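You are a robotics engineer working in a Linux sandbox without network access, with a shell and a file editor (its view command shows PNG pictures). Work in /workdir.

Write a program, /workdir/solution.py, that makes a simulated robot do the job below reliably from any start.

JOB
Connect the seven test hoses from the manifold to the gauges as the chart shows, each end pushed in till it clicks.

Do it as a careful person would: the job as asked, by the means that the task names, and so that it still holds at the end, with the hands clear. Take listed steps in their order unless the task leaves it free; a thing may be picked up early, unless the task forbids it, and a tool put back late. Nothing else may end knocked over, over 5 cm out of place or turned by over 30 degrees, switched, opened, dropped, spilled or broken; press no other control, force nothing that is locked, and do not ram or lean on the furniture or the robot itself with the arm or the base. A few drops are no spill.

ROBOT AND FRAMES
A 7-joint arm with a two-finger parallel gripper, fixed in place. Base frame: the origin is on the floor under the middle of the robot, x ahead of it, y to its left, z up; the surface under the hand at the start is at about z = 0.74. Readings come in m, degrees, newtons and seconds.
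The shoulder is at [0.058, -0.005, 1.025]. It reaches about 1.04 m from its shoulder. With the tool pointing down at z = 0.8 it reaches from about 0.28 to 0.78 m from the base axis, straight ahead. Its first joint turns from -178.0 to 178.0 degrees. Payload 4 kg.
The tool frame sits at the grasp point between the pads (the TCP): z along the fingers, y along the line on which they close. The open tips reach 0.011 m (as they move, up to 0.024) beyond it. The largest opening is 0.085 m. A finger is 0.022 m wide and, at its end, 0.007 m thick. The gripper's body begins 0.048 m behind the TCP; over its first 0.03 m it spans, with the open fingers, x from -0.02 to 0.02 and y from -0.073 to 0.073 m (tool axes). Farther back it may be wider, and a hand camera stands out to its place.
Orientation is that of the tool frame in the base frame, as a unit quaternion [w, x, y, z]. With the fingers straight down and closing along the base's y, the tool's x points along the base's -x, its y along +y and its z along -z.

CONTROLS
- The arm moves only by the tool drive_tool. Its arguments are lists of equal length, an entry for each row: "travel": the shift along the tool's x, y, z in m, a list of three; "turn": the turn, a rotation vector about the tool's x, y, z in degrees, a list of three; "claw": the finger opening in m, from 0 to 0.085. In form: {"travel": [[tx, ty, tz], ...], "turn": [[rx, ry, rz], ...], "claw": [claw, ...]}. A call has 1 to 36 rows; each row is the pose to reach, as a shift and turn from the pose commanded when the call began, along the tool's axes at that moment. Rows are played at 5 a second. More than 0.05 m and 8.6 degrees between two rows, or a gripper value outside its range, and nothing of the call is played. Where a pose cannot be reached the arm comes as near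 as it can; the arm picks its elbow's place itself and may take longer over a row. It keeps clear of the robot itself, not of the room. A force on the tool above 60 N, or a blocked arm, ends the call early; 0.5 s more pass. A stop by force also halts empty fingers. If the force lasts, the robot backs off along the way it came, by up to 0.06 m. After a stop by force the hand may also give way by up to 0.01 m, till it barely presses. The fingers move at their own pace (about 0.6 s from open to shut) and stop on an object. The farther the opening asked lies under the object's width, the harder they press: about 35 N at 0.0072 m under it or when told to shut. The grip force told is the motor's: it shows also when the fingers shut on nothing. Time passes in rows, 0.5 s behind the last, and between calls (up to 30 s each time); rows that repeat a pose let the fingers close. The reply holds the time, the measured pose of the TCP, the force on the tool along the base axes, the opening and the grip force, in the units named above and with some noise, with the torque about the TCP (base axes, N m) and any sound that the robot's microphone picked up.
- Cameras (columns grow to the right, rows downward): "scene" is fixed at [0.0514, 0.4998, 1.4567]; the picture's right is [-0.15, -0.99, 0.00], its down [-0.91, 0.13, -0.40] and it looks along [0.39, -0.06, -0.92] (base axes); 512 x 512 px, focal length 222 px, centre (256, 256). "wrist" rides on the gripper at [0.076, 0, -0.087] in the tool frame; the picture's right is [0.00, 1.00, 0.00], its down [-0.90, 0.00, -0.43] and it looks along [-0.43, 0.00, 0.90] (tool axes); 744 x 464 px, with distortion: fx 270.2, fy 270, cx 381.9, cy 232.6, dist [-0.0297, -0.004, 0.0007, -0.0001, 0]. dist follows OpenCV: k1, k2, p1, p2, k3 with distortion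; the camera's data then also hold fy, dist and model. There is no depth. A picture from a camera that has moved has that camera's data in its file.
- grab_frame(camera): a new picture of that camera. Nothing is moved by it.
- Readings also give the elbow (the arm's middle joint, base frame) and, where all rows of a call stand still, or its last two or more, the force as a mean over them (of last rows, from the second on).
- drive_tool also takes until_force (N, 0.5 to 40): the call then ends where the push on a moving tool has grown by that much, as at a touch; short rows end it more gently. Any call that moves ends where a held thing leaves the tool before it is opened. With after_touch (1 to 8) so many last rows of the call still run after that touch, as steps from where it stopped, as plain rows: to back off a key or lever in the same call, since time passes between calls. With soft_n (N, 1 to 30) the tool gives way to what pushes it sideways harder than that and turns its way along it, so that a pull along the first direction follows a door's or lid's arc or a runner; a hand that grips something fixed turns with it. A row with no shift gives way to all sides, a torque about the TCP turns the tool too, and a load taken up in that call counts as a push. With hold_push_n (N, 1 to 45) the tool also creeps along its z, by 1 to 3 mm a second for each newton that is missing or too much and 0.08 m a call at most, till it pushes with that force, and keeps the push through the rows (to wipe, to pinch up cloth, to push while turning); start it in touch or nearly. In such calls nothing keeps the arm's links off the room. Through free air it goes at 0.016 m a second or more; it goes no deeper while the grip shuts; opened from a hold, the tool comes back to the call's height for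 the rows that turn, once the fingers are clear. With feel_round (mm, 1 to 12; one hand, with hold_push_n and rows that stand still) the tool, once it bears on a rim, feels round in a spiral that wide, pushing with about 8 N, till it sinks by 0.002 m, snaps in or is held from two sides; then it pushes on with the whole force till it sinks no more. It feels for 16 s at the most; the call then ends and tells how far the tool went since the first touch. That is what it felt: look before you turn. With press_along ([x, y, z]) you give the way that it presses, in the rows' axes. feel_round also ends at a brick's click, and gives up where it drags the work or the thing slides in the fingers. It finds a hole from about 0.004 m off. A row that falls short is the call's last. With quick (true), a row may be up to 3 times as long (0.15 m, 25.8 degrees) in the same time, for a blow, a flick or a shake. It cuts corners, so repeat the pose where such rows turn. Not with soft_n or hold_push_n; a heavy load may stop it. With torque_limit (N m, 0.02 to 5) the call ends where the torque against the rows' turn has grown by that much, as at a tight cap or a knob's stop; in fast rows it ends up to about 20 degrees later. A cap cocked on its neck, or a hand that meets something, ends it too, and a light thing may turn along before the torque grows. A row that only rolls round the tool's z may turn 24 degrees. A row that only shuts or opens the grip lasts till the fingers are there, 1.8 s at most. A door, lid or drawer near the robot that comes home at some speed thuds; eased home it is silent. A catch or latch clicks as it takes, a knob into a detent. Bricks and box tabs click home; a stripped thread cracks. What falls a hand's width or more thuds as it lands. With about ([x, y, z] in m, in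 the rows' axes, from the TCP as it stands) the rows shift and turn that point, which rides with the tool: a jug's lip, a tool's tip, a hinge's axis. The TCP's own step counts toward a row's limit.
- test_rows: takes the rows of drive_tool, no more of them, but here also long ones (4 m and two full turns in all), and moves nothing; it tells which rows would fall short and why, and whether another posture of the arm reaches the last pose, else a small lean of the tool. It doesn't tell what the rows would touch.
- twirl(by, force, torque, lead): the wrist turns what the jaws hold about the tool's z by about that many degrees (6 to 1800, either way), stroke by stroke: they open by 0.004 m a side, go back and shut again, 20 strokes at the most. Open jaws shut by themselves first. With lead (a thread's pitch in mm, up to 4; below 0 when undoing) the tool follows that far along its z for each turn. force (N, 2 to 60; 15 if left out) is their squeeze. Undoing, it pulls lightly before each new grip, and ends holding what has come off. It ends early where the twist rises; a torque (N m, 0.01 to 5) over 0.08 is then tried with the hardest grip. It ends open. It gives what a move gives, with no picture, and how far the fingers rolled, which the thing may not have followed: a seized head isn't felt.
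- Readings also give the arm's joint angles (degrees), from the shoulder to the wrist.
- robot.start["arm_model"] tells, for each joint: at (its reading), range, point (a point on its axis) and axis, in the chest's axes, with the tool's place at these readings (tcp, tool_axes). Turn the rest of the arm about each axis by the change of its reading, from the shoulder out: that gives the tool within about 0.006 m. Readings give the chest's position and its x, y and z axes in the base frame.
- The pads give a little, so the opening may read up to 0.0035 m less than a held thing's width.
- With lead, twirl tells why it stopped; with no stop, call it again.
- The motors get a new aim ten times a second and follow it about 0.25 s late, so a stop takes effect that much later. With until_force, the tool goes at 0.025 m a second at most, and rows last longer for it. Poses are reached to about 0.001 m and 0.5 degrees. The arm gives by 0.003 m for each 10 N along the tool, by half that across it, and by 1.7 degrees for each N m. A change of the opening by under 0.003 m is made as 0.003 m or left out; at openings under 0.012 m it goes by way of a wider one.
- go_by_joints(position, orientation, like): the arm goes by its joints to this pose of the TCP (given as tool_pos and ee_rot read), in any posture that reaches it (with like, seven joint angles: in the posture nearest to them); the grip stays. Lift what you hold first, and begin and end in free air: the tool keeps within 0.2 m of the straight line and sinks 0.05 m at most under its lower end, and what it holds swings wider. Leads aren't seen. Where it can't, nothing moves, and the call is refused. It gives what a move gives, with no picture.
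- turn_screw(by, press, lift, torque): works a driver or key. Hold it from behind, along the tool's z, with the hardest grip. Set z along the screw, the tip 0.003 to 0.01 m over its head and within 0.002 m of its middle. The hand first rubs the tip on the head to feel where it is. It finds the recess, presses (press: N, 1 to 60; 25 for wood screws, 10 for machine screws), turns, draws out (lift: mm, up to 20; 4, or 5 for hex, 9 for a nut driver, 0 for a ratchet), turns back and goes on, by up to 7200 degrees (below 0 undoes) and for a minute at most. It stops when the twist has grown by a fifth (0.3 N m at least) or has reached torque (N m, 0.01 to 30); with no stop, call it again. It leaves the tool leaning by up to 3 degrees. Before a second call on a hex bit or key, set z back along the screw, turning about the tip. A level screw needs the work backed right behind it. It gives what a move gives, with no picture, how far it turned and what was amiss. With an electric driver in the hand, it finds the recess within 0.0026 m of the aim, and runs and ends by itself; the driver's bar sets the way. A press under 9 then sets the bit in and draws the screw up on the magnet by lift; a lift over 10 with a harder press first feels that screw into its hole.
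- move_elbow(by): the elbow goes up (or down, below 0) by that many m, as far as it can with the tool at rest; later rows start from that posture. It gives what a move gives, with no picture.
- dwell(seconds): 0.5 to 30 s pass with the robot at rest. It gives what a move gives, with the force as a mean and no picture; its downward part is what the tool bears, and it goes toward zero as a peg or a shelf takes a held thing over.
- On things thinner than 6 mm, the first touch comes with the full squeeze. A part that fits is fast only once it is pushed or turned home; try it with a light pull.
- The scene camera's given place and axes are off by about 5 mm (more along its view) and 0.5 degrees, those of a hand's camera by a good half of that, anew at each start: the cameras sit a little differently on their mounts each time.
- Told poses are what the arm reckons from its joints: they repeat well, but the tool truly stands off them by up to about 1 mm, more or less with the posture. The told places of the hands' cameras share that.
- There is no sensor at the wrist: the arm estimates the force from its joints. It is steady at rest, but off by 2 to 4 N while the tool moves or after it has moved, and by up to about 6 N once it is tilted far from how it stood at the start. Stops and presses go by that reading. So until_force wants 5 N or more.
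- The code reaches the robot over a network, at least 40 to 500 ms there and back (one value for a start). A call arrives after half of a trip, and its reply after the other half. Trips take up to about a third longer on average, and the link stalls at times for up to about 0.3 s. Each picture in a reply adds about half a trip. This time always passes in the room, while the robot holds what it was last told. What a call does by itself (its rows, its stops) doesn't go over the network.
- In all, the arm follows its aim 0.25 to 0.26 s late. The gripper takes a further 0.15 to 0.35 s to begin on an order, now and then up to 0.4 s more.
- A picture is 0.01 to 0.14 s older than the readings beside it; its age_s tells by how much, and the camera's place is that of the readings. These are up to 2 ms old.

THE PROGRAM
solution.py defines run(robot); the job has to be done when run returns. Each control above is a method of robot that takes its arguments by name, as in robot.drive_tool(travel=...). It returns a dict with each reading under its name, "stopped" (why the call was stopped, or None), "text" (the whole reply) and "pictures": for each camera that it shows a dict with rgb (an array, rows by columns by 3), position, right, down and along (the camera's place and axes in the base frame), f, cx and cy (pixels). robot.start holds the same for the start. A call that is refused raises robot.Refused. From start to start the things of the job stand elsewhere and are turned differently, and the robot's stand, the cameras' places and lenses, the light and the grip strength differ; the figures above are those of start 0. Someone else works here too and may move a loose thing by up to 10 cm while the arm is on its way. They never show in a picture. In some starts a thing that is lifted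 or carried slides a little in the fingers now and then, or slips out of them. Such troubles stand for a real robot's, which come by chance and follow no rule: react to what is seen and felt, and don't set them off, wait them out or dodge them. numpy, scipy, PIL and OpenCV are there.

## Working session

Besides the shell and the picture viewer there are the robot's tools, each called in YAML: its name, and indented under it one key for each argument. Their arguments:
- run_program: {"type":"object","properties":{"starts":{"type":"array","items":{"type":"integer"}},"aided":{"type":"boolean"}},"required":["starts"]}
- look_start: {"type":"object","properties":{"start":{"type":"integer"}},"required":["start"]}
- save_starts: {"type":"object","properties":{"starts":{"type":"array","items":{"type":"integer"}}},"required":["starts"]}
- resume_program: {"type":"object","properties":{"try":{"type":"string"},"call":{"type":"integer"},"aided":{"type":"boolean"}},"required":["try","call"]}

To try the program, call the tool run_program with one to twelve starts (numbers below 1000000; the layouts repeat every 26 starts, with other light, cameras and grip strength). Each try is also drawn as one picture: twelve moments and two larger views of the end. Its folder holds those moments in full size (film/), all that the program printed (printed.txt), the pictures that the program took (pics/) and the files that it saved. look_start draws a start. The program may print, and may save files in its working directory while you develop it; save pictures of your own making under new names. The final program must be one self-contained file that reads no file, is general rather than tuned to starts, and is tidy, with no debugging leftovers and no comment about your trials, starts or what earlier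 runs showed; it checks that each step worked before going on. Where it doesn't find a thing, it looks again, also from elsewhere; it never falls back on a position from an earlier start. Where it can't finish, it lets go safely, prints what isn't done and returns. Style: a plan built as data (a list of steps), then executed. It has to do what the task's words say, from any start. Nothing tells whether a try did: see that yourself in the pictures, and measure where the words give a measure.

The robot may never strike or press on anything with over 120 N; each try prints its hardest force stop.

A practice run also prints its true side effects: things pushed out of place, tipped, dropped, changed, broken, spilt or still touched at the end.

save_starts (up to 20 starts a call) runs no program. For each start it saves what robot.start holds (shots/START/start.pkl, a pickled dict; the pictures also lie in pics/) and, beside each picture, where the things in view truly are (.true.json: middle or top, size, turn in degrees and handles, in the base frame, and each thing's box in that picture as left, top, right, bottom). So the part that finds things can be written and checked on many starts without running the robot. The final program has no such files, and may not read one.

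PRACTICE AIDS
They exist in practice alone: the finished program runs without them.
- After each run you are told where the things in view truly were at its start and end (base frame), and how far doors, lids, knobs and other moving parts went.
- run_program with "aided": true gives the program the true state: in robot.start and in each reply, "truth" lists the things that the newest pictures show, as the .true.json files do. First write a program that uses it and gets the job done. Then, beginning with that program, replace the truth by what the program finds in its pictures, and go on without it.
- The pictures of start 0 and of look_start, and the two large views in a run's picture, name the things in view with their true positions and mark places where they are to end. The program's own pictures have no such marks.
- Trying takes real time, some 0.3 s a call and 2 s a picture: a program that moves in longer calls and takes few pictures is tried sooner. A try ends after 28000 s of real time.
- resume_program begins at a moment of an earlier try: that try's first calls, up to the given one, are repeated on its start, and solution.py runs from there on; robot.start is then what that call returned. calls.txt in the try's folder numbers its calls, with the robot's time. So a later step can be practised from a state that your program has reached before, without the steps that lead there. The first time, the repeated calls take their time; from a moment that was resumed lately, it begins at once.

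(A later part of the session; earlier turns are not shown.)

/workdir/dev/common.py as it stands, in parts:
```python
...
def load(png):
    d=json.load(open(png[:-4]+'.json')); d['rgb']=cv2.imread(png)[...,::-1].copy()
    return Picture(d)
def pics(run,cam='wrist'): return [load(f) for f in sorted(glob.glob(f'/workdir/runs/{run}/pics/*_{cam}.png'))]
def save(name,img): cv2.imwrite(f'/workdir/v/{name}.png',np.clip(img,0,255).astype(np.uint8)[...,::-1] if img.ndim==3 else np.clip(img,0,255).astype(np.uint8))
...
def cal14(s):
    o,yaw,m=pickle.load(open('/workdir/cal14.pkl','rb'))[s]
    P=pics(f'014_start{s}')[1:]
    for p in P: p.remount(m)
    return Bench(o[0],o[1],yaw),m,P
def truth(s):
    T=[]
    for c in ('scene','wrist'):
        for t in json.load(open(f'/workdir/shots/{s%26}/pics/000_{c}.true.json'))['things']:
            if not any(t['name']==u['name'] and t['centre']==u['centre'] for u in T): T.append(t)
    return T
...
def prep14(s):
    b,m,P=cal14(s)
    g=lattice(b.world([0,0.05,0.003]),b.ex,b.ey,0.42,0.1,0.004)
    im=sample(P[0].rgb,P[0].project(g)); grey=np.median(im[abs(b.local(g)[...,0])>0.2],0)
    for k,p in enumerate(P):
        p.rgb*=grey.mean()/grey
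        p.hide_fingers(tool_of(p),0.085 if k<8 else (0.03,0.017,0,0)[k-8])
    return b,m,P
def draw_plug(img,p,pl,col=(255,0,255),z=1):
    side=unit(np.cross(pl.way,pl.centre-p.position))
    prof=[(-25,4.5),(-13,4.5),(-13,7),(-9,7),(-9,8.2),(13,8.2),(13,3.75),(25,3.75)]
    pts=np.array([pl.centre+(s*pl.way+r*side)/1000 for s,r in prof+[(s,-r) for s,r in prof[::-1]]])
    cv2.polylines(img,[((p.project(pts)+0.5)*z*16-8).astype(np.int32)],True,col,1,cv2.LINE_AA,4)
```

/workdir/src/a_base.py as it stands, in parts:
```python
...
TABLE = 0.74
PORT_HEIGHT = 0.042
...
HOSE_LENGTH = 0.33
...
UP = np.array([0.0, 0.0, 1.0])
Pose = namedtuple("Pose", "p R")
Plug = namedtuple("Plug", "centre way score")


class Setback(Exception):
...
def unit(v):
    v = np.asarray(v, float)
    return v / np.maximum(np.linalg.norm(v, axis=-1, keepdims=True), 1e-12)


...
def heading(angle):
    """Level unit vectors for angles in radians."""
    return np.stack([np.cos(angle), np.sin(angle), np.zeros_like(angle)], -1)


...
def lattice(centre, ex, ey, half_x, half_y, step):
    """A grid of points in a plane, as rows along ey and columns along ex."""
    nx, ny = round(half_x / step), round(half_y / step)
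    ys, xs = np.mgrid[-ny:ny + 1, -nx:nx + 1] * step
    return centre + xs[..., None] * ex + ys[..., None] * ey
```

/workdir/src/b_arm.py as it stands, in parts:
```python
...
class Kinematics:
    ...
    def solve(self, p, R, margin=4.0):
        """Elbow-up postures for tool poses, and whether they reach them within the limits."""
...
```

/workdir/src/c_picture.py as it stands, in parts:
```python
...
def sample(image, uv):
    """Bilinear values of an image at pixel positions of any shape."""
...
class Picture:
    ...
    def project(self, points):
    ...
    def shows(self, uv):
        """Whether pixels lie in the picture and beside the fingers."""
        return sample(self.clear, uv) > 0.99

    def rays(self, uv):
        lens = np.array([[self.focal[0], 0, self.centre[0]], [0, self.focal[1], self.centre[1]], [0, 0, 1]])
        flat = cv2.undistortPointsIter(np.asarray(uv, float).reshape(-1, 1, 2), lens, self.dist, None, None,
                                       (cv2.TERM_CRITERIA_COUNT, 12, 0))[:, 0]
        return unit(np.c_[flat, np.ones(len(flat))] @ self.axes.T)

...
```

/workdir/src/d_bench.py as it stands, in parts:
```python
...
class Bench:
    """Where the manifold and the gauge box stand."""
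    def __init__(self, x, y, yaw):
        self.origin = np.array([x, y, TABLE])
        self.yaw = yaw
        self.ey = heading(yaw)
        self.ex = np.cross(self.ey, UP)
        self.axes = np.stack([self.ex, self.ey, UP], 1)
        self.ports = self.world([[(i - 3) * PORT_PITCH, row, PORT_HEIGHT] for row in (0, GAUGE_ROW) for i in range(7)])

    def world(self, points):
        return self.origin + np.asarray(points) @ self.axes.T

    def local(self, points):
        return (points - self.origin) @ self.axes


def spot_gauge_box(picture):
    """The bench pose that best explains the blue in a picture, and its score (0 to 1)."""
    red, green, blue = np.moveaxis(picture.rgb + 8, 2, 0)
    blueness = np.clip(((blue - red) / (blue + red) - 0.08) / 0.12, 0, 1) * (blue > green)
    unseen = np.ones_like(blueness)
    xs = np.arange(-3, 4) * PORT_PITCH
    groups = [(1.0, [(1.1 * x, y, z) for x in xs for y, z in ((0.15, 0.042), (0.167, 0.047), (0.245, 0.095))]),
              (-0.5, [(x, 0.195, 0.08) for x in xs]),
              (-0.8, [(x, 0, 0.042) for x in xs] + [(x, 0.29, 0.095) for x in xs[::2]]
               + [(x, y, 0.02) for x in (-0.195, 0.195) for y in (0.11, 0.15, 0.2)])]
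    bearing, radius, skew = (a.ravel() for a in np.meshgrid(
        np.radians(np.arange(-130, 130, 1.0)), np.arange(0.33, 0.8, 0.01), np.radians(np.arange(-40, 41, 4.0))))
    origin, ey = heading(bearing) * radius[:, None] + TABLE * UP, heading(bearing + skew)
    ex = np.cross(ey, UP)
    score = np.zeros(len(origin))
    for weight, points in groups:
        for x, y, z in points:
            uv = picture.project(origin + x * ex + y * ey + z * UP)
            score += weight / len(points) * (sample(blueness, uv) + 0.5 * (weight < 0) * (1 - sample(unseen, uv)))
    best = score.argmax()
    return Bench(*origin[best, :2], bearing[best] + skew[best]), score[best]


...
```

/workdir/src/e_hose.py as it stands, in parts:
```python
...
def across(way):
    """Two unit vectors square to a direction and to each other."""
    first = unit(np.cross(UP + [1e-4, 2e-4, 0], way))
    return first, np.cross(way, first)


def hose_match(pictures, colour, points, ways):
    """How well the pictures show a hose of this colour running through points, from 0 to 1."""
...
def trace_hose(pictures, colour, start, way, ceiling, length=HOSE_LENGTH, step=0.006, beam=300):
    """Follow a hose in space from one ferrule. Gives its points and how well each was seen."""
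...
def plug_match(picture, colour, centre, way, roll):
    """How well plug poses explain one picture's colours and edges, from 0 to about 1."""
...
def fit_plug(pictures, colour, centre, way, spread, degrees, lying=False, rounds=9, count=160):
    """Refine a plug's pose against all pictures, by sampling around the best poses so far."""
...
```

View /workdir/v/m.png

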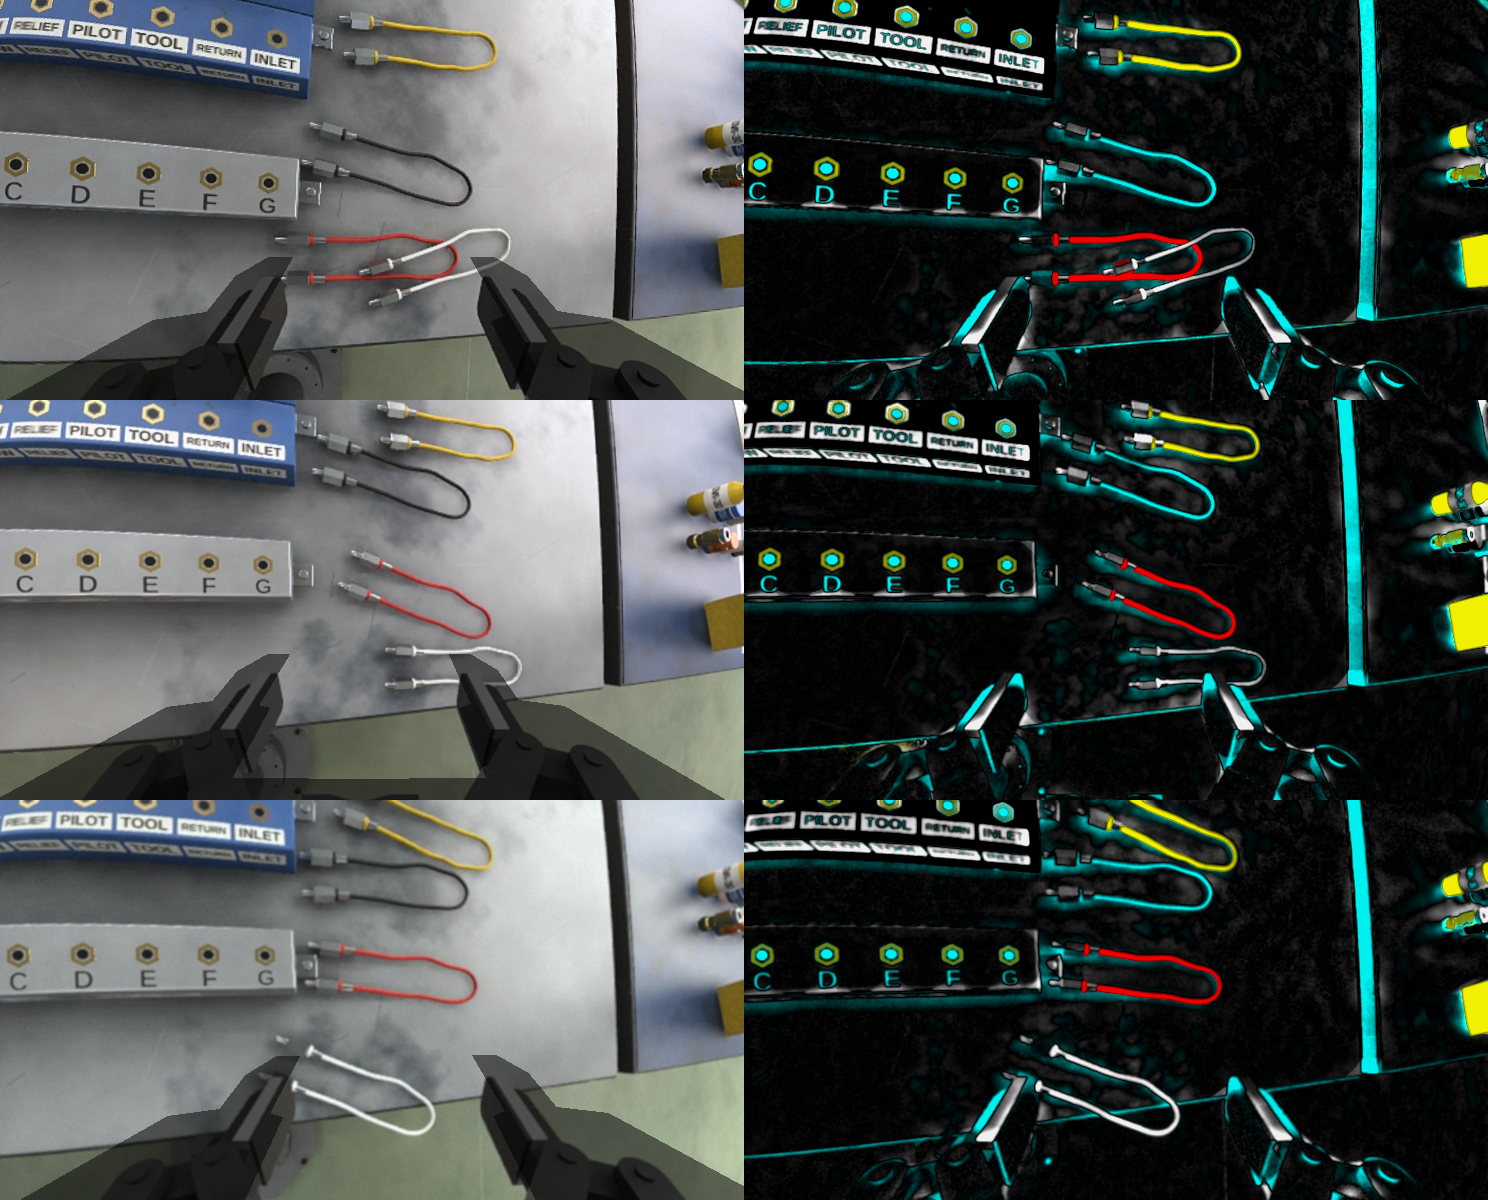

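```bash
cd /workdir && python3 - <<'EOF'
p='/workdir/src/a_base.py'
s=open(p).read()
s=s.replace('''Plug = namedtuple("Plug", "centre way score")
''','''Plug = namedtuple("Plug", "centre way score")
Hose = namedtuple("Hose", "points seen plugs")
''')
open(p,'w').write(s)
p='/workdir/src/d_bench.py'
s=open(p).read()
s=s.replace('''def spot_gauge_box''','''    def surface(self, points):
        """The height of the table or fixture under points."""
        x, y, _ = np.moveaxis(self.local(points), -1, 0)
        manifold = PORT_HEIGHT * (abs(y + 0.002) < 0.027)
        gauges = np.interp(y, [0.1, 0.162, 0.235, 0.255], [PORT_HEIGHT, PORT_HEIGHT, 0.095, 0.095], 0, 0)
        return TABLE + (abs(x) < 0.162) * (manifold + gauges)


def spot_gauge_box''').replace('''self.axes


    def surface''','''self.axes

    def surface''')
open(p,'w').write(s)
EOF
cat >> src/e_hose.py <<'EOF'
def best_plugs(pictures, colour, centres, ways, count):
    """The best few distinct plugs among many guesses, each refined."""
    roll = np.full(len(centres), np.pi / 2)
    score = np.mean([plug_match(picture, colour, centres, ways, roll) for picture in pictures], 0)
    plugs = []
    while len(plugs) < count and score.max() > 0:
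        k = score.argmax()
        plugs.append(fit_plug(pictures, colour, centres[k], ways[k], 0.003, 8))
        score[(np.linalg.norm(centres - centres[k], axis=1) < 0.012) & (ways @ ways[k] > 0.7)] = 0
    return sorted(plugs, key=lambda plug: -plug.score)


def follow_hose(pictures, colour, plug, ceiling):
    """The hose that leaves a known plug, with the plug at its other end."""
    points, seen = trace_hose(pictures, colour, plug.centre - 0.025 * plug.way, -plug.way, ceiling)
    random = np.random.default_rng(0)
    ends = random.integers(len(points) - 9, len(points), 900)
    ways = unit(unit(points[ends] - points[ends - 2]) + random.normal(0, 0.2, (900, 3)))
    centres = points[ends] + ways * random.uniform(0.022, 0.04, (900, 1)) + random.normal(0, 0.001, (900, 3))
    return Hose(points, seen, [plug] + best_plugs(pictures, colour, centres, ways, 2)[:1])


def find_hose(pictures, colour, bench):
    """A loose hose of this colour anywhere on the bench, or None."""
    grid = lattice(bench.world([0, 0.05, 0]), bench.ex, bench.ey, 0.6, 0.33, 0.0025).reshape(-1, 3)
    grid[:, 2] = bench.surface(grid)
    grid = np.vstack([grid + height * UP for height in (0.004, 0.012)])
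    views = [(picture, picture.project(grid)) for picture in pictures]
    tint = sum(sample(picture.tint(colour) * picture.clear, uv) for picture, uv in views)
    grid = grid[tint > 0.35 * (0.5 + sum(picture.shows(uv) for picture, uv in views))]
    ways = heading(np.radians(np.arange(0, 360, 15.0)))
    points, ways = np.repeat(grid, len(ways), 0), np.tile(ways, (len(grid), 1))
    for along, wanted in ((0, True), (-0.009, True), (0.009, False), (-0.018, True)):
        if len(points):
            keep = (hose_match(pictures, colour, points + along * ways, ways) > 0.25) == wanted
            points, ways = points[keep], ways[keep]
    if not len(points):
        return None
    centres = points + 0.028 * ways + 0.003 * UP
    plugs = [plug for plug in best_plugs(pictures, colour, centres, ways, 4) if plug.score > 0.3]
    hoses = [follow_hose(pictures, colour, plug, 0.06) for plug in plugs[:2]]
    return max(hoses, key=lambda hose: hose.seen.mean() + sum(plug.score for plug in hose.plugs), default=None)


EOF
cat > dev/t_hose.py <<'EOF'
exec(open('/workdir/dev/common.py').read())
np.set_printoptions(suppress=True,linewidth=170)
COL=dict(red=(255,0,0),orange=(255,140,0),yellow=(255,255,0),green=(0,255,0),blue=(0,120,255),white=(255,0,255),black=(0,255,255))
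ims=[]
for s in map(int,sys.argv[1:]):
    b,m,P=prep14(s); T=truth(s)
    img=cv2.resize(np.clip(P[0].rgb,0,255).astype(np.uint8),None,fx=1,fy=1)
    for c in COL:
        V=[P[k] for k in ((0,5,6) if c in('green','orange','blue') else (0,3,4))]
        t=time.time(); h=find_hose(V,c,b); t=time.time()-t
        if h is None: print(s,c,'none'); continue
        cv2.polylines(img,[(P[0].project(h.points)*16).astype(np.int32)],False,COL[c],1,cv2.LINE_AA,4)
        o=[]
        for pl in h.plugs:
            draw_plug(img,P[0],pl,COL[c])
            tt=[np.array(x['centre']) for x in T if x['name']==c+' hose plug']
            e=min([pl.centre-x for x in tt],key=np.linalg.norm) if tt else np.full(3,np.nan)
            o.append('%.2f a%5.1f l%5.1f z%5.1f p%3.0f'%(pl.score,1000*e@pl.way,1000*e@across(pl.way)[0],1000*e[2],np.degrees(np.arcsin(pl.way[2]))))
        L=HOSE_LENGTH+(h.plugs[-1].centre-0.025*h.plugs[-1].way-h.points[-1])@h.plugs[-1].way
        print(s,c.ljust(6),'%.1fs seen %.2f L %.3f |'%(t,h.seen.mean(),L),' | '.join(o))
    ims.append(img[:380])
save('m',grid(ims,2))
EOF
python3 dev/t_hose.py 0 2 6 12
```

```text
0 red    1.4s seen 0.78 L 0.303 | 0.58 a-114.9 l 81.0 z  1.1 p  7 | 0.60 a126.5 l 21.9 z -0.8 p  4
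0 orange 1.3s seen 0.69 L 0.295 | 0.74 a  nan l  nan z  nan p -4 | 0.54 a  nan l  nan z  nan p 13
0 yellow 1.4s seen 0.84 L 0.334 | 0.81 a  0.6 l -0.1 z -0.2 p -1 | 0.79 a  0.1 l -0.3 z -0.1 p -2
0 green  1.2s seen 0.61 L 0.352 | 0.82 a -0.8 l  0.4 z -0.0 p -1 | 0.54 a  0.7 l  9.4 z  0.1 p -9
0 blue   1.7s seen 0.54 L 0.322 | 0.56 a-297.5 l-226.6 z  9.4 p  2 | 0.69 a-103.0 l-219.3 z 27.4 p -7
0 white  1.4s seen 0.68 L 0.304 | 0.75 a  0.5 l  0.3 z -1.1 p  3 | 0.61 a-20.0 l-16.4 z  5.5 p 16
0 black  1.3s seen 0.82 L 0.333 | 0.69 a  nan l  nan z  nan p  2 | 0.68 a  nan l  nan z  nan p -0
2 red    1.2s seen 0.83 L 0.343 | 0.77 a -0.2 l -0.1 z -0.9 p -3 | 0.68 a -1.0 l -0.3 z  0.6 p -4
2 orange 1.4s seen 0.83 L 0.339 | 0.84 a  nan l  nan z  nan p  1 | 0.65 a  nan l  nan z  nan p -1
2 yellow 1.4s seen 0.84 L 0.335 | 0.83 a -0.9 l -0.8 z -0.2 p -3 | 0.81 a -0.2 l -0.5 z -0.2 p -1
2 green  1.4s seen 0.83 L 0.342 | 0.65 a -0.7 l  1.4 z -0.9 p  0 | 0.88 a  0.1 l  2.1 z -0.8 p  1
2 blue   1.9s seen 0.68 L 0.333 | 0.69 a -0.5 l -2.2 z  0.3 p -5 | 0.73 a -0.9 l  0.3 z  0.4 p -5
2 white  1.6s seen 0.51 L 0.269 | 0.61 a 85.5 l-224.4 z 37.2 p 12 | 0.59 a332.3 l-106.3 z 18.7 p -9
2 black  1.4s seen 0.64 L 0.335 | 0.61 a  nan l  nan z  nan p -1 | 0.68 a  nan l  nan z  nan p  5
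6 red    1.4s seen 0.73 L 0.321 | 0.59 a-47.5 l 36.6 z -0.2 p  9 | 0.34 a 82.6 l  0.9 z 70.8 p  9
6 orange 1.3s seen 0.79 L 0.341 | 0.67 a  nan l  nan z  nan p -4 | 0.67 a  nan l  nan z  nan p -4
6 yellow 1.4s seen 0.78 L 0.333 | 0.80 a -0.1 l  0.0 z  0.1 p -1 | 0.59 a -0.1 l -0.1 z  0.6 p  0
6 green  1.3s seen 0.81 L 0.344 | 0.79 a  0.1 l  0.3 z -0.1 p -3 | 0.77 a -0.2 l  0.7 z  0.7 p -3
6 blue   1.6s seen 0.74 L 0.332 | 0.66 a  0.0 l -1.4 z  0.8 p -6 | 0.66 a -0.4 l  0.1 z  0.8 p -5
6 white  1.5s seen 0.54 L 0.331 | 0.69 a -0.0 l  0.4 z -0.7 p -0 | 0.69 a  0.2 l -0.3 z  0.1 p  2
6 black  1.3s seen 0.73 L 0.332 | 0.60 a  nan l  nan z  nan p -2 | 0.62 a  nan l  nan z  nan p -3
12 red    1.4s seen 0.84 L 0.341 | 0.75 a -1.0 l -1.3 z  0.2 p -4 | 0.73 a -0.8 l -1.7 z  0.1 p -3
12 orange 1.4s seen 0.84 L 0.339 | 0.80 a -0.2 l  0.1 z -0.5 p -6 | 0.78 a -1.3 l 46.1 z -1.1 p -3
12 yellow 1.5s seen 0.83 L 0.340 | 0.87 a -1.9 l -2.0 z -0.4 p  0 | 0.75 a -1.2 l 39.0 z  0.5 p  1
12 green  1.3s seen 0.75 L 0.347 | 0.87 a -0.6 l  2.0 z -0.6 p -1 | 0.85 a -0.6 l  3.1 z -0.9 p  1
12 blue   1.7s seen 0.78 L 0.334 | 0.81 a  0.9 l  0.6 z -0.8 p  0 | 0.88 a  0.3 l  1.3 z -1.0 p  1
12 white  1.4s seen 0.71 L 0.310 | 0.55 a-43.7 l  7.4 z  6.2 p 12 | 0.49 a  3.3 l  0.9 z 11.8 p 15
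12 black  1.5s seen 0.69 L 0.294 | 0.59 a  nan l  nan z  nan p -4 | 0.49 a  nan l  nan z  nan p  3
```

View /workdir/v/m.png

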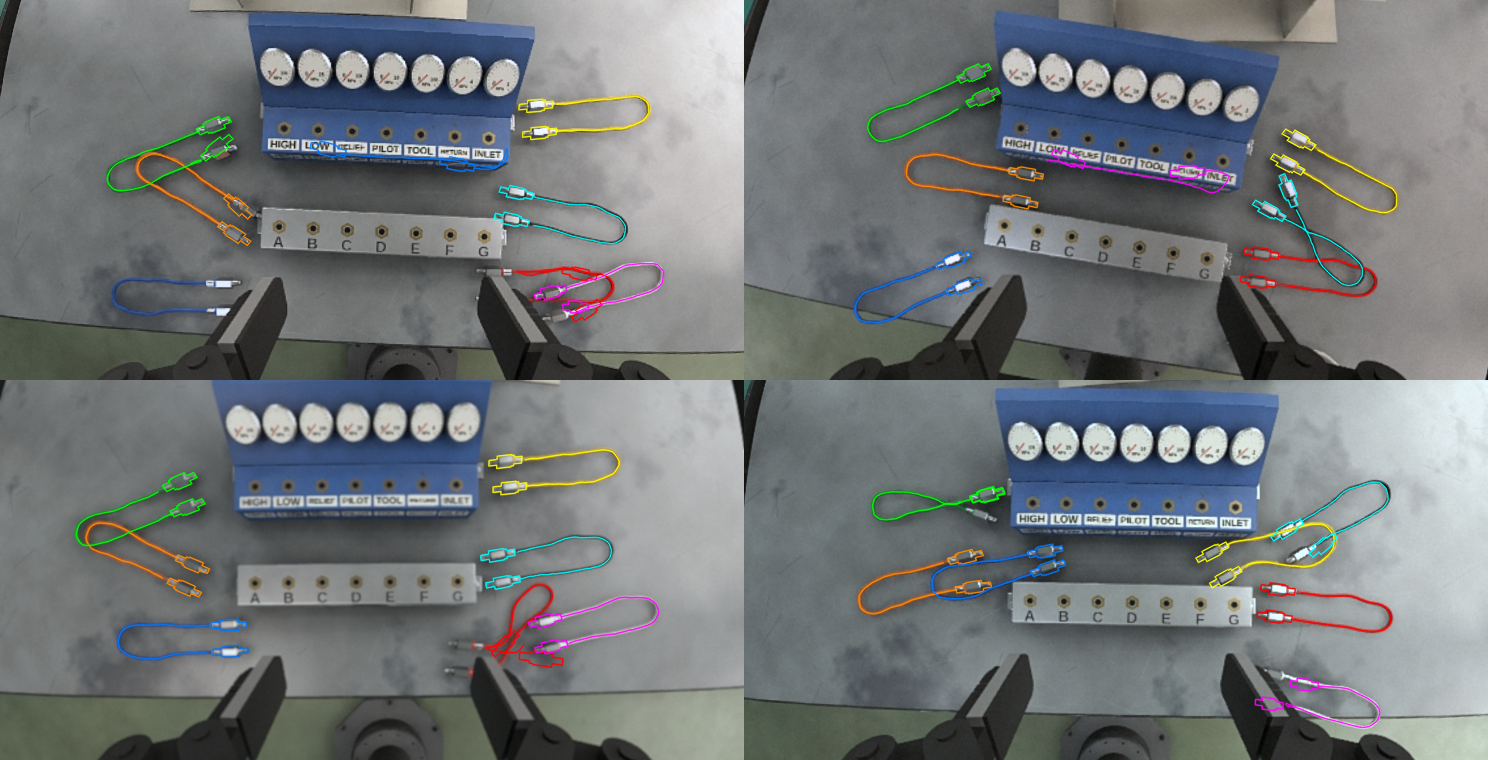

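```bash
cd /workdir
python3 - <<'EOF'
exec(open('/workdir/dev/common.py').read())
ims=[]
for s in (0,18,23):
    p=pics(f'014_start{s}','scene')[0]
    ims.append(cv2.resize(p.rgb,None,fx=1,fy=1))
save('m',grid(ims,3))
EOF
ls runs/*/pics | grep -c wrist; ls runs/004_start0/film
```

```text
478
00_0s.png
01_6s.png
02_6s.png
03_12s.png
04_12s.png
05_19s.png
06_19s.png
07_25s.png
08_25s.png
09_28s.png
10_28s.png
11_29s.png
```

View /workdir/v/m.png

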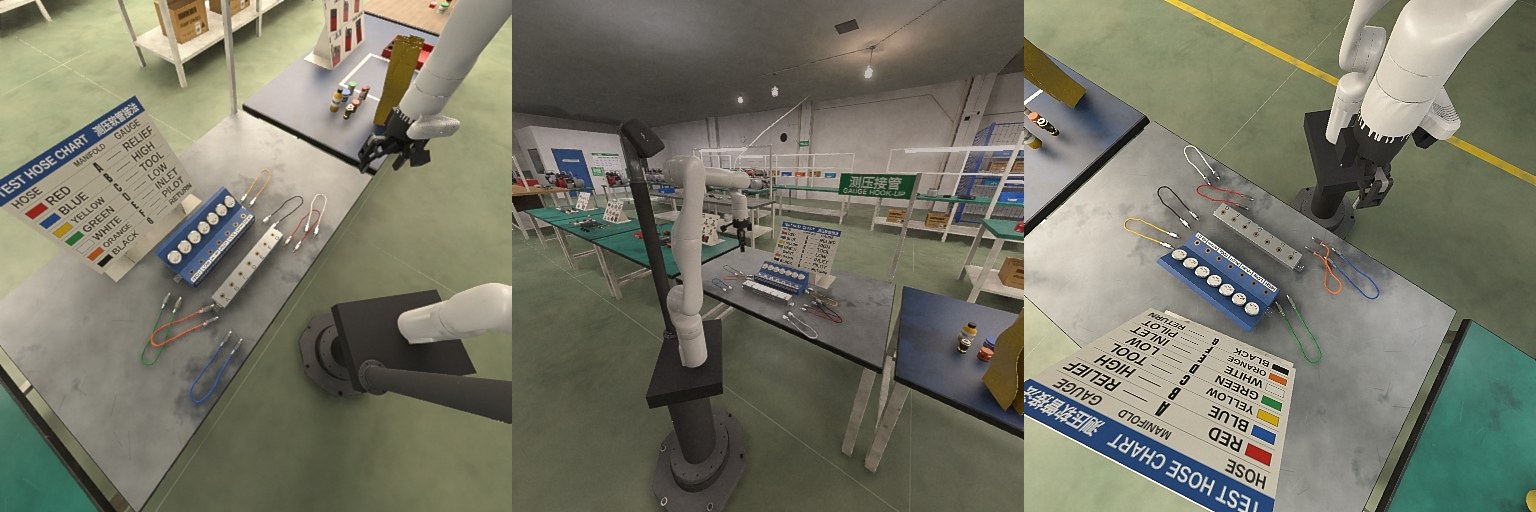

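View /workdir/runs/014_start18/film.png

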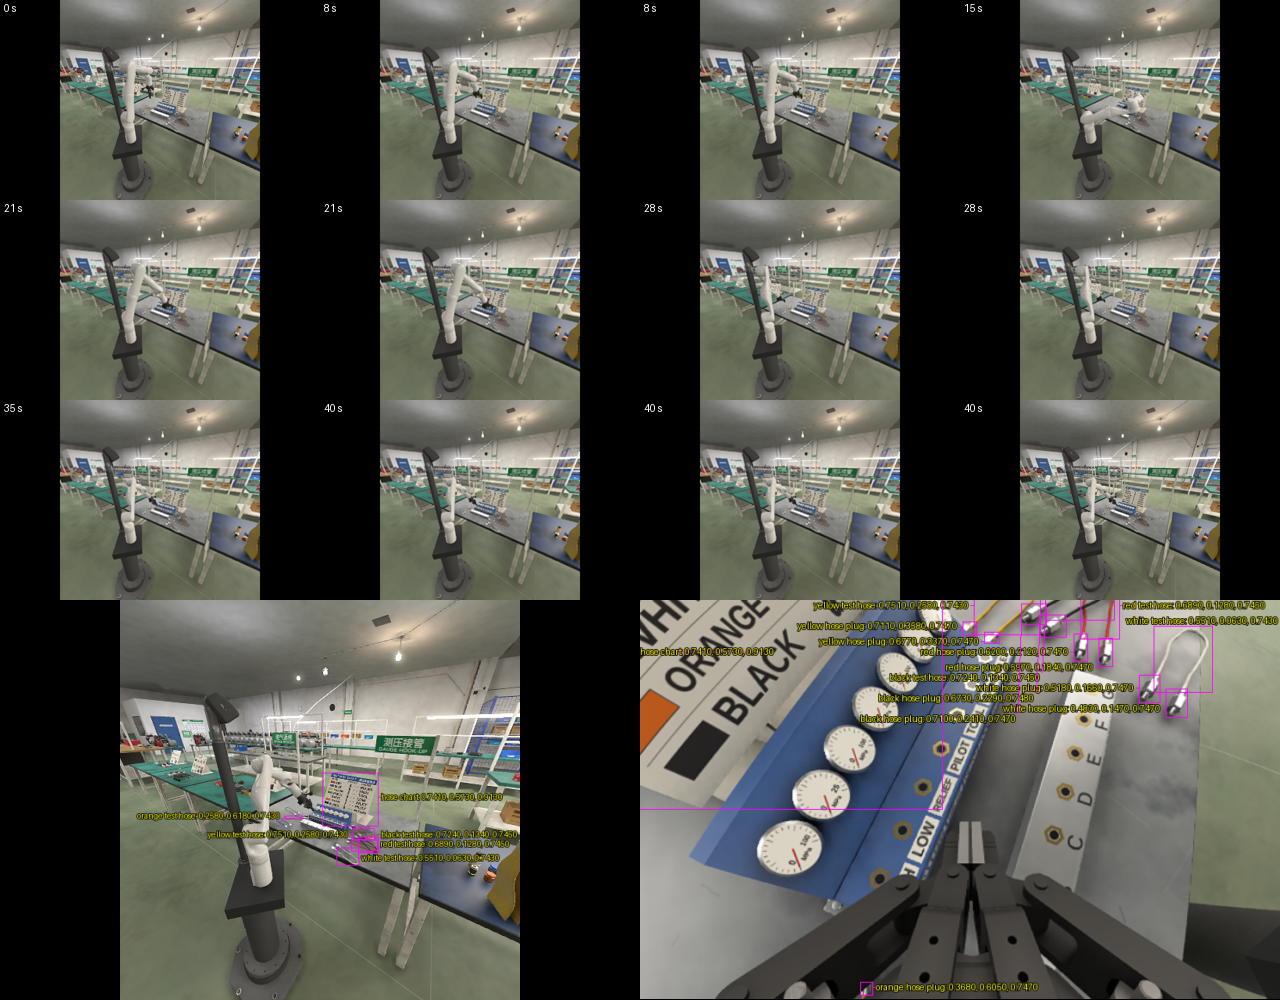

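```bash
cd /workdir && python3 - <<'EOF'
exec(open('/workdir/dev/common.py').read())
np.set_printoptions(suppress=True,linewidth=170,precision=3)
co=pickle.load(open('coarse.pkl','rb'))
first=True
for s in range(26):
    x,y,yaw=co[s][:3]
    if abs(yaw)>7: yaw=np.radians(yaw)
    yaw=np.round(yaw/(np.pi/4))*np.pi/4
    b=Bench(x,y,yaw)
    T=truth(s)
    for t in T:
        if 'chart' in t['name']:
            if first: print(t); first=False
            print(s,b.local(np.array(t['centre'])),t.get('size'),round((t.get('yaw',0)-np.degrees(yaw)+90)%180-90),t.get('tilt'),'R',round(np.hypot(x-0.06,y),2), b.local(np.array([0.058,-0.005,1.025])))
EOF
```

```text
(no output)
```

```bash
cd /workdir && grep -l chart shots/*/pics/*.true.json | wc -l; grep -rh "chart" runs/014_start18/*.txt | head -3; ls runs/014_start18; python3 - <<'EOF'
import pickle
co=pickle.load(open('/workdir/coarse.pkl','rb')); print(type(co), list(co.items())[:3] if isinstance(co,dict) else co[:3])
EOF
grep -o '"name": "[a-z ]*"' -h shots/*/pics/*.true.json | sort | uniq -c
```

```text
0
calls.txt
film
film.png
pics
printed.txt
solution.py
<class 'dict'> [(0, array([0.32433188, 0.48084179, 0.83775804])), (1, array([0.31398735, 0.40188548, 0.83775804])), (2, array([0.43832567, 0.03834853, 0.15707963]))]
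    104 "name": "blue hose plug"
     52 "name": "blue test hose"
    104 "name": "green hose plug"
     52 "name": "green test hose"
      8 "name": "orange hose plug"
     52 "name": "orange test hose"
    102 "name": "red hose plug"
     52 "name": "red test hose"
    102 "name": "white hose plug"
     52 "name": "white test hose"
    100 "name": "yellow hose plug"
     52 "name": "yellow test hose"
```

```bash
cd /workdir && python3 - <<'EOF'
exec(open('/workdir/dev/common.py').read())
b,m,P=cal14(15)
save('m',grid([P[0].rgb,P[2].rgb,P[7].rgb,pics('014_start15','scene')[0].rgb],2))
EOF
```

```text
(no output)
```

View /workdir/v/m.png

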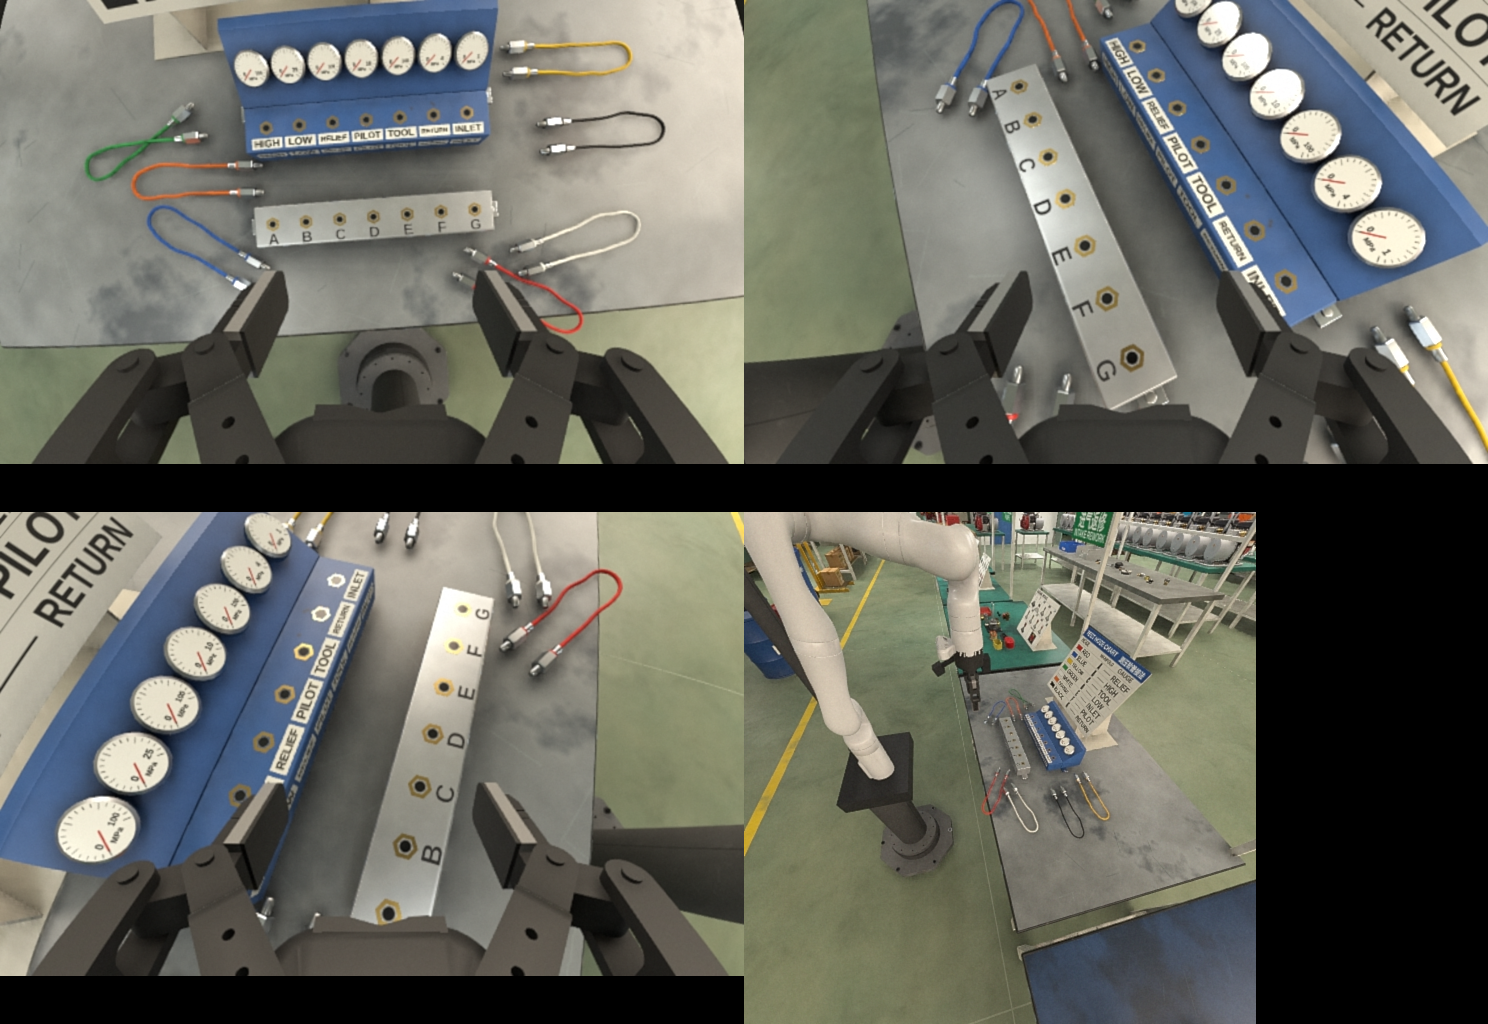

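```bash
cd /workdir && cat >> dev/common.py <<'EOF'
np.set_printoptions(suppress=True,linewidth=170,precision=4)
def tri(obs):
    A=np.zeros((3,3));b=np.zeros(3)
    for c,uv in obs:
        d=c.rays(np.array(uv,float))[0]; M=np.eye(3)-np.outer(d,d); A+=M; b+=M@c.position
    return np.linalg.solve(A,b)
EOF
python3 - <<'EOF'
exec(open('/workdir/dev/common.py').read())
b,m,P=cal14(15); S=pics('014_start15','scene')[0]
LR=tri([(P[7],(160,16)),(S,(354,225))]); LL=tri([(P[0],(105,24)),(S,(300,185))])
print(b.local(LR),b.local(LL),np.linalg.norm(LR-LL))
ex=unit(LR-LL)
for base,uv in((LR,(409,161)),(LL,(345,114))):
    r=S.rays(np.array(uv,float))[0]; t=((base-S.position)@ex)/(r@ex); print(b.local(S.position+t*r))
EOF
```

```text
[0.1206 0.3141 0.0831] [-0.3525  0.2905  0.0165] 0.47836053039781384
[0.0784 0.4606 0.331 ]
[-0.4037  0.4749  0.3149]
```

```bash
cd /workdir && head -12 runs/014_start0/calls.txt | cut -c1-250; for s in 0 2 15 20; do head -1 runs/014_start$s/printed.txt; python3 -c "
import pickle;print(pickle.load(open('shots/$s/start.pkl','rb'))['joint angles'])"; done; grep -n "heard\|snap" -r runs/01[0-3]*/printed.txt | head -5; sed -n 1,200p e5.py
```

```text
1 9.9 s go_by_joints
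2 10.2 s grab_frame
3 10.7 s test_rows
4 12.5 s drive_tool
5 12.8 s grab_frame
6 13.3 s test_rows
7 16.8 s drive_tool
8 17.1 s grab_frame
9 17.6 s test_rows
10 20.4 s drive_tool
11 20.6 s grab_frame
12 21.1 s test_rows
[64.0, 14.2, -3.3, 99.2, 13.2, 43.2, -26.8] 9.9
[-25.6, 24.9, -62.5, 91.4, 22.5, 77.6, 140.3]
[2.5, -9.4, -0.7, 124.1, -3.6, 40.1, 8.2] 8.2
[17.3, 29.1, -22.4, 80.1, 11.2, 72.9, 139.5]
[-0.1, 12.3, -1.7, 101.6, 3.6, 40.8, -8.0] 9.3
[9.0, 12.8, 24.8, 88.5, -5.4, 79.9, -163.9]
[-15.0, -13.6, -1.8, 126.9, -6.8, 42.0, 14.0] 7.7
[-45.3, 47.4, -95.6, 82.3, 47.9, 99.1, 137.1]
runs/013_start0/printed.txt:13:   >> ['heard: snap']
O=np.array([0.3241,0.4801,0.74]); EX=np.array([0.7099,-0.7043,0]); EY=np.array([0.7043,0.7099,0])
def B(x,y,z): return O+x*EX+y*EY+z*UP
def hd(d): return np.array([np.cos(np.radians(d)),np.sin(np.radians(d)),0])
def view(target,dirn,dist,xv):
    al=unit(dirn); dn=-unit(xv-al*np.dot(xv,al)); rt=np.cross(dn,al)
    C=np.stack([rt,dn,al],1); Ct=np.array([[0,1,0],[-0.9025,0,-0.4306],[-0.4306,0,0.9025]]).T
    R=C@Ct.T; p=target-al*dist-R@np.array([0.077,0,-0.087]); return p,R
def pick(a,c,p,tilt):
    t=np.radians(tilt); z=p*np.sin(t)-UP*np.cos(t); R=frame(z,p)
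    C1=c+p*(0.013-0.003-0.022*np.cos(t)); C1[2]=0.7415
    tcp=C1+0.011*R[:,0]-0.0244*z
    a.joints(tcp+0.2*UP,R)
    a.go((tcp+0.03*UP,R),claw=0.03)
    a.go((tcp,R),hold=1)
    a.go((tcp,R),claw=0.0,hold=1); a.look()
    a.go((tcp+0.08*UP,R))
    return R.T@(c+0.025*p-tcp),R.T@p
def upright(tip,d,at,lean):
    R=frame(-UP,lean)@frame(d,[1,0,0]).T
    return at-R@tip,R
def insert(a,tip,d,port,lean):
    a.go(upright(tip,d,port+0.07*UP,lean)); 
    a.go(upright(tip,d,port+0.02*UP,lean)); a.look()
    a.go(upright(tip,d,port+0.003*UP,lean)); a.look()
    a.go((a.p,a.R),hold=9,hold_push_n=26,feel_round=4,press_along=d.tolist()); a.look()
    print('tip',(a.p+a.R@tip-port)*1000, a.last['text'])
    a.go((a.p,a.R),claw=0.03,hold=1); a.look()
    a.go((a.p-0.05*a.R[:,2],a.R)); a.look()
    a.go((a.p+0.1*UP,a.R)); a.look(); 
def tr(a):
    r=a.robot.grab_frame(camera='wrist'); c=dict(r['pictures']['wrist']); c['p'],c['R']=a.p,a.R; a.shots.append(c)
    ts=[t for t in r.get('truth',[]) if t['name']=='white hose plug']
    t=min(ts,key=lambda t:np.linalg.norm(t['centre']-a.p)); print('   ',t['centre'],t['yaw'],t['tilt'],t['foot_top_z'],'in tool',(1000*a.R.T@(t['centre']-a.p)).round(1))
a_look=Arm.look
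def run(robot):
    a=Arm(robot); a.claw=0
    p0,R0=a.p.copy(),a.R; c=p0+R0@np.array([0.0123,0,0.0429])-0.008*UP
    F0=np.array([-1.6,-1.6,1.0]); off=np.zeros(3)
    for k in [12,16,20,22,24,26,28,30,32,34,36]:
        Q=Rot.from_rotvec(np.radians(-min(k/8,3))*R0[:,1]).as_matrix()
        a.go((c+Q@(p0-c)+off-0.001*k*UP,Q@R0),hold=2,step=0.003)
        F=np.array(a.last['mean force'])-F0; off[:2]+=F[:2]*0.0004; print('   ',k,(off*1000).round(1),F.round(1))
        if k>=24: tr(a)
    a.save()
```

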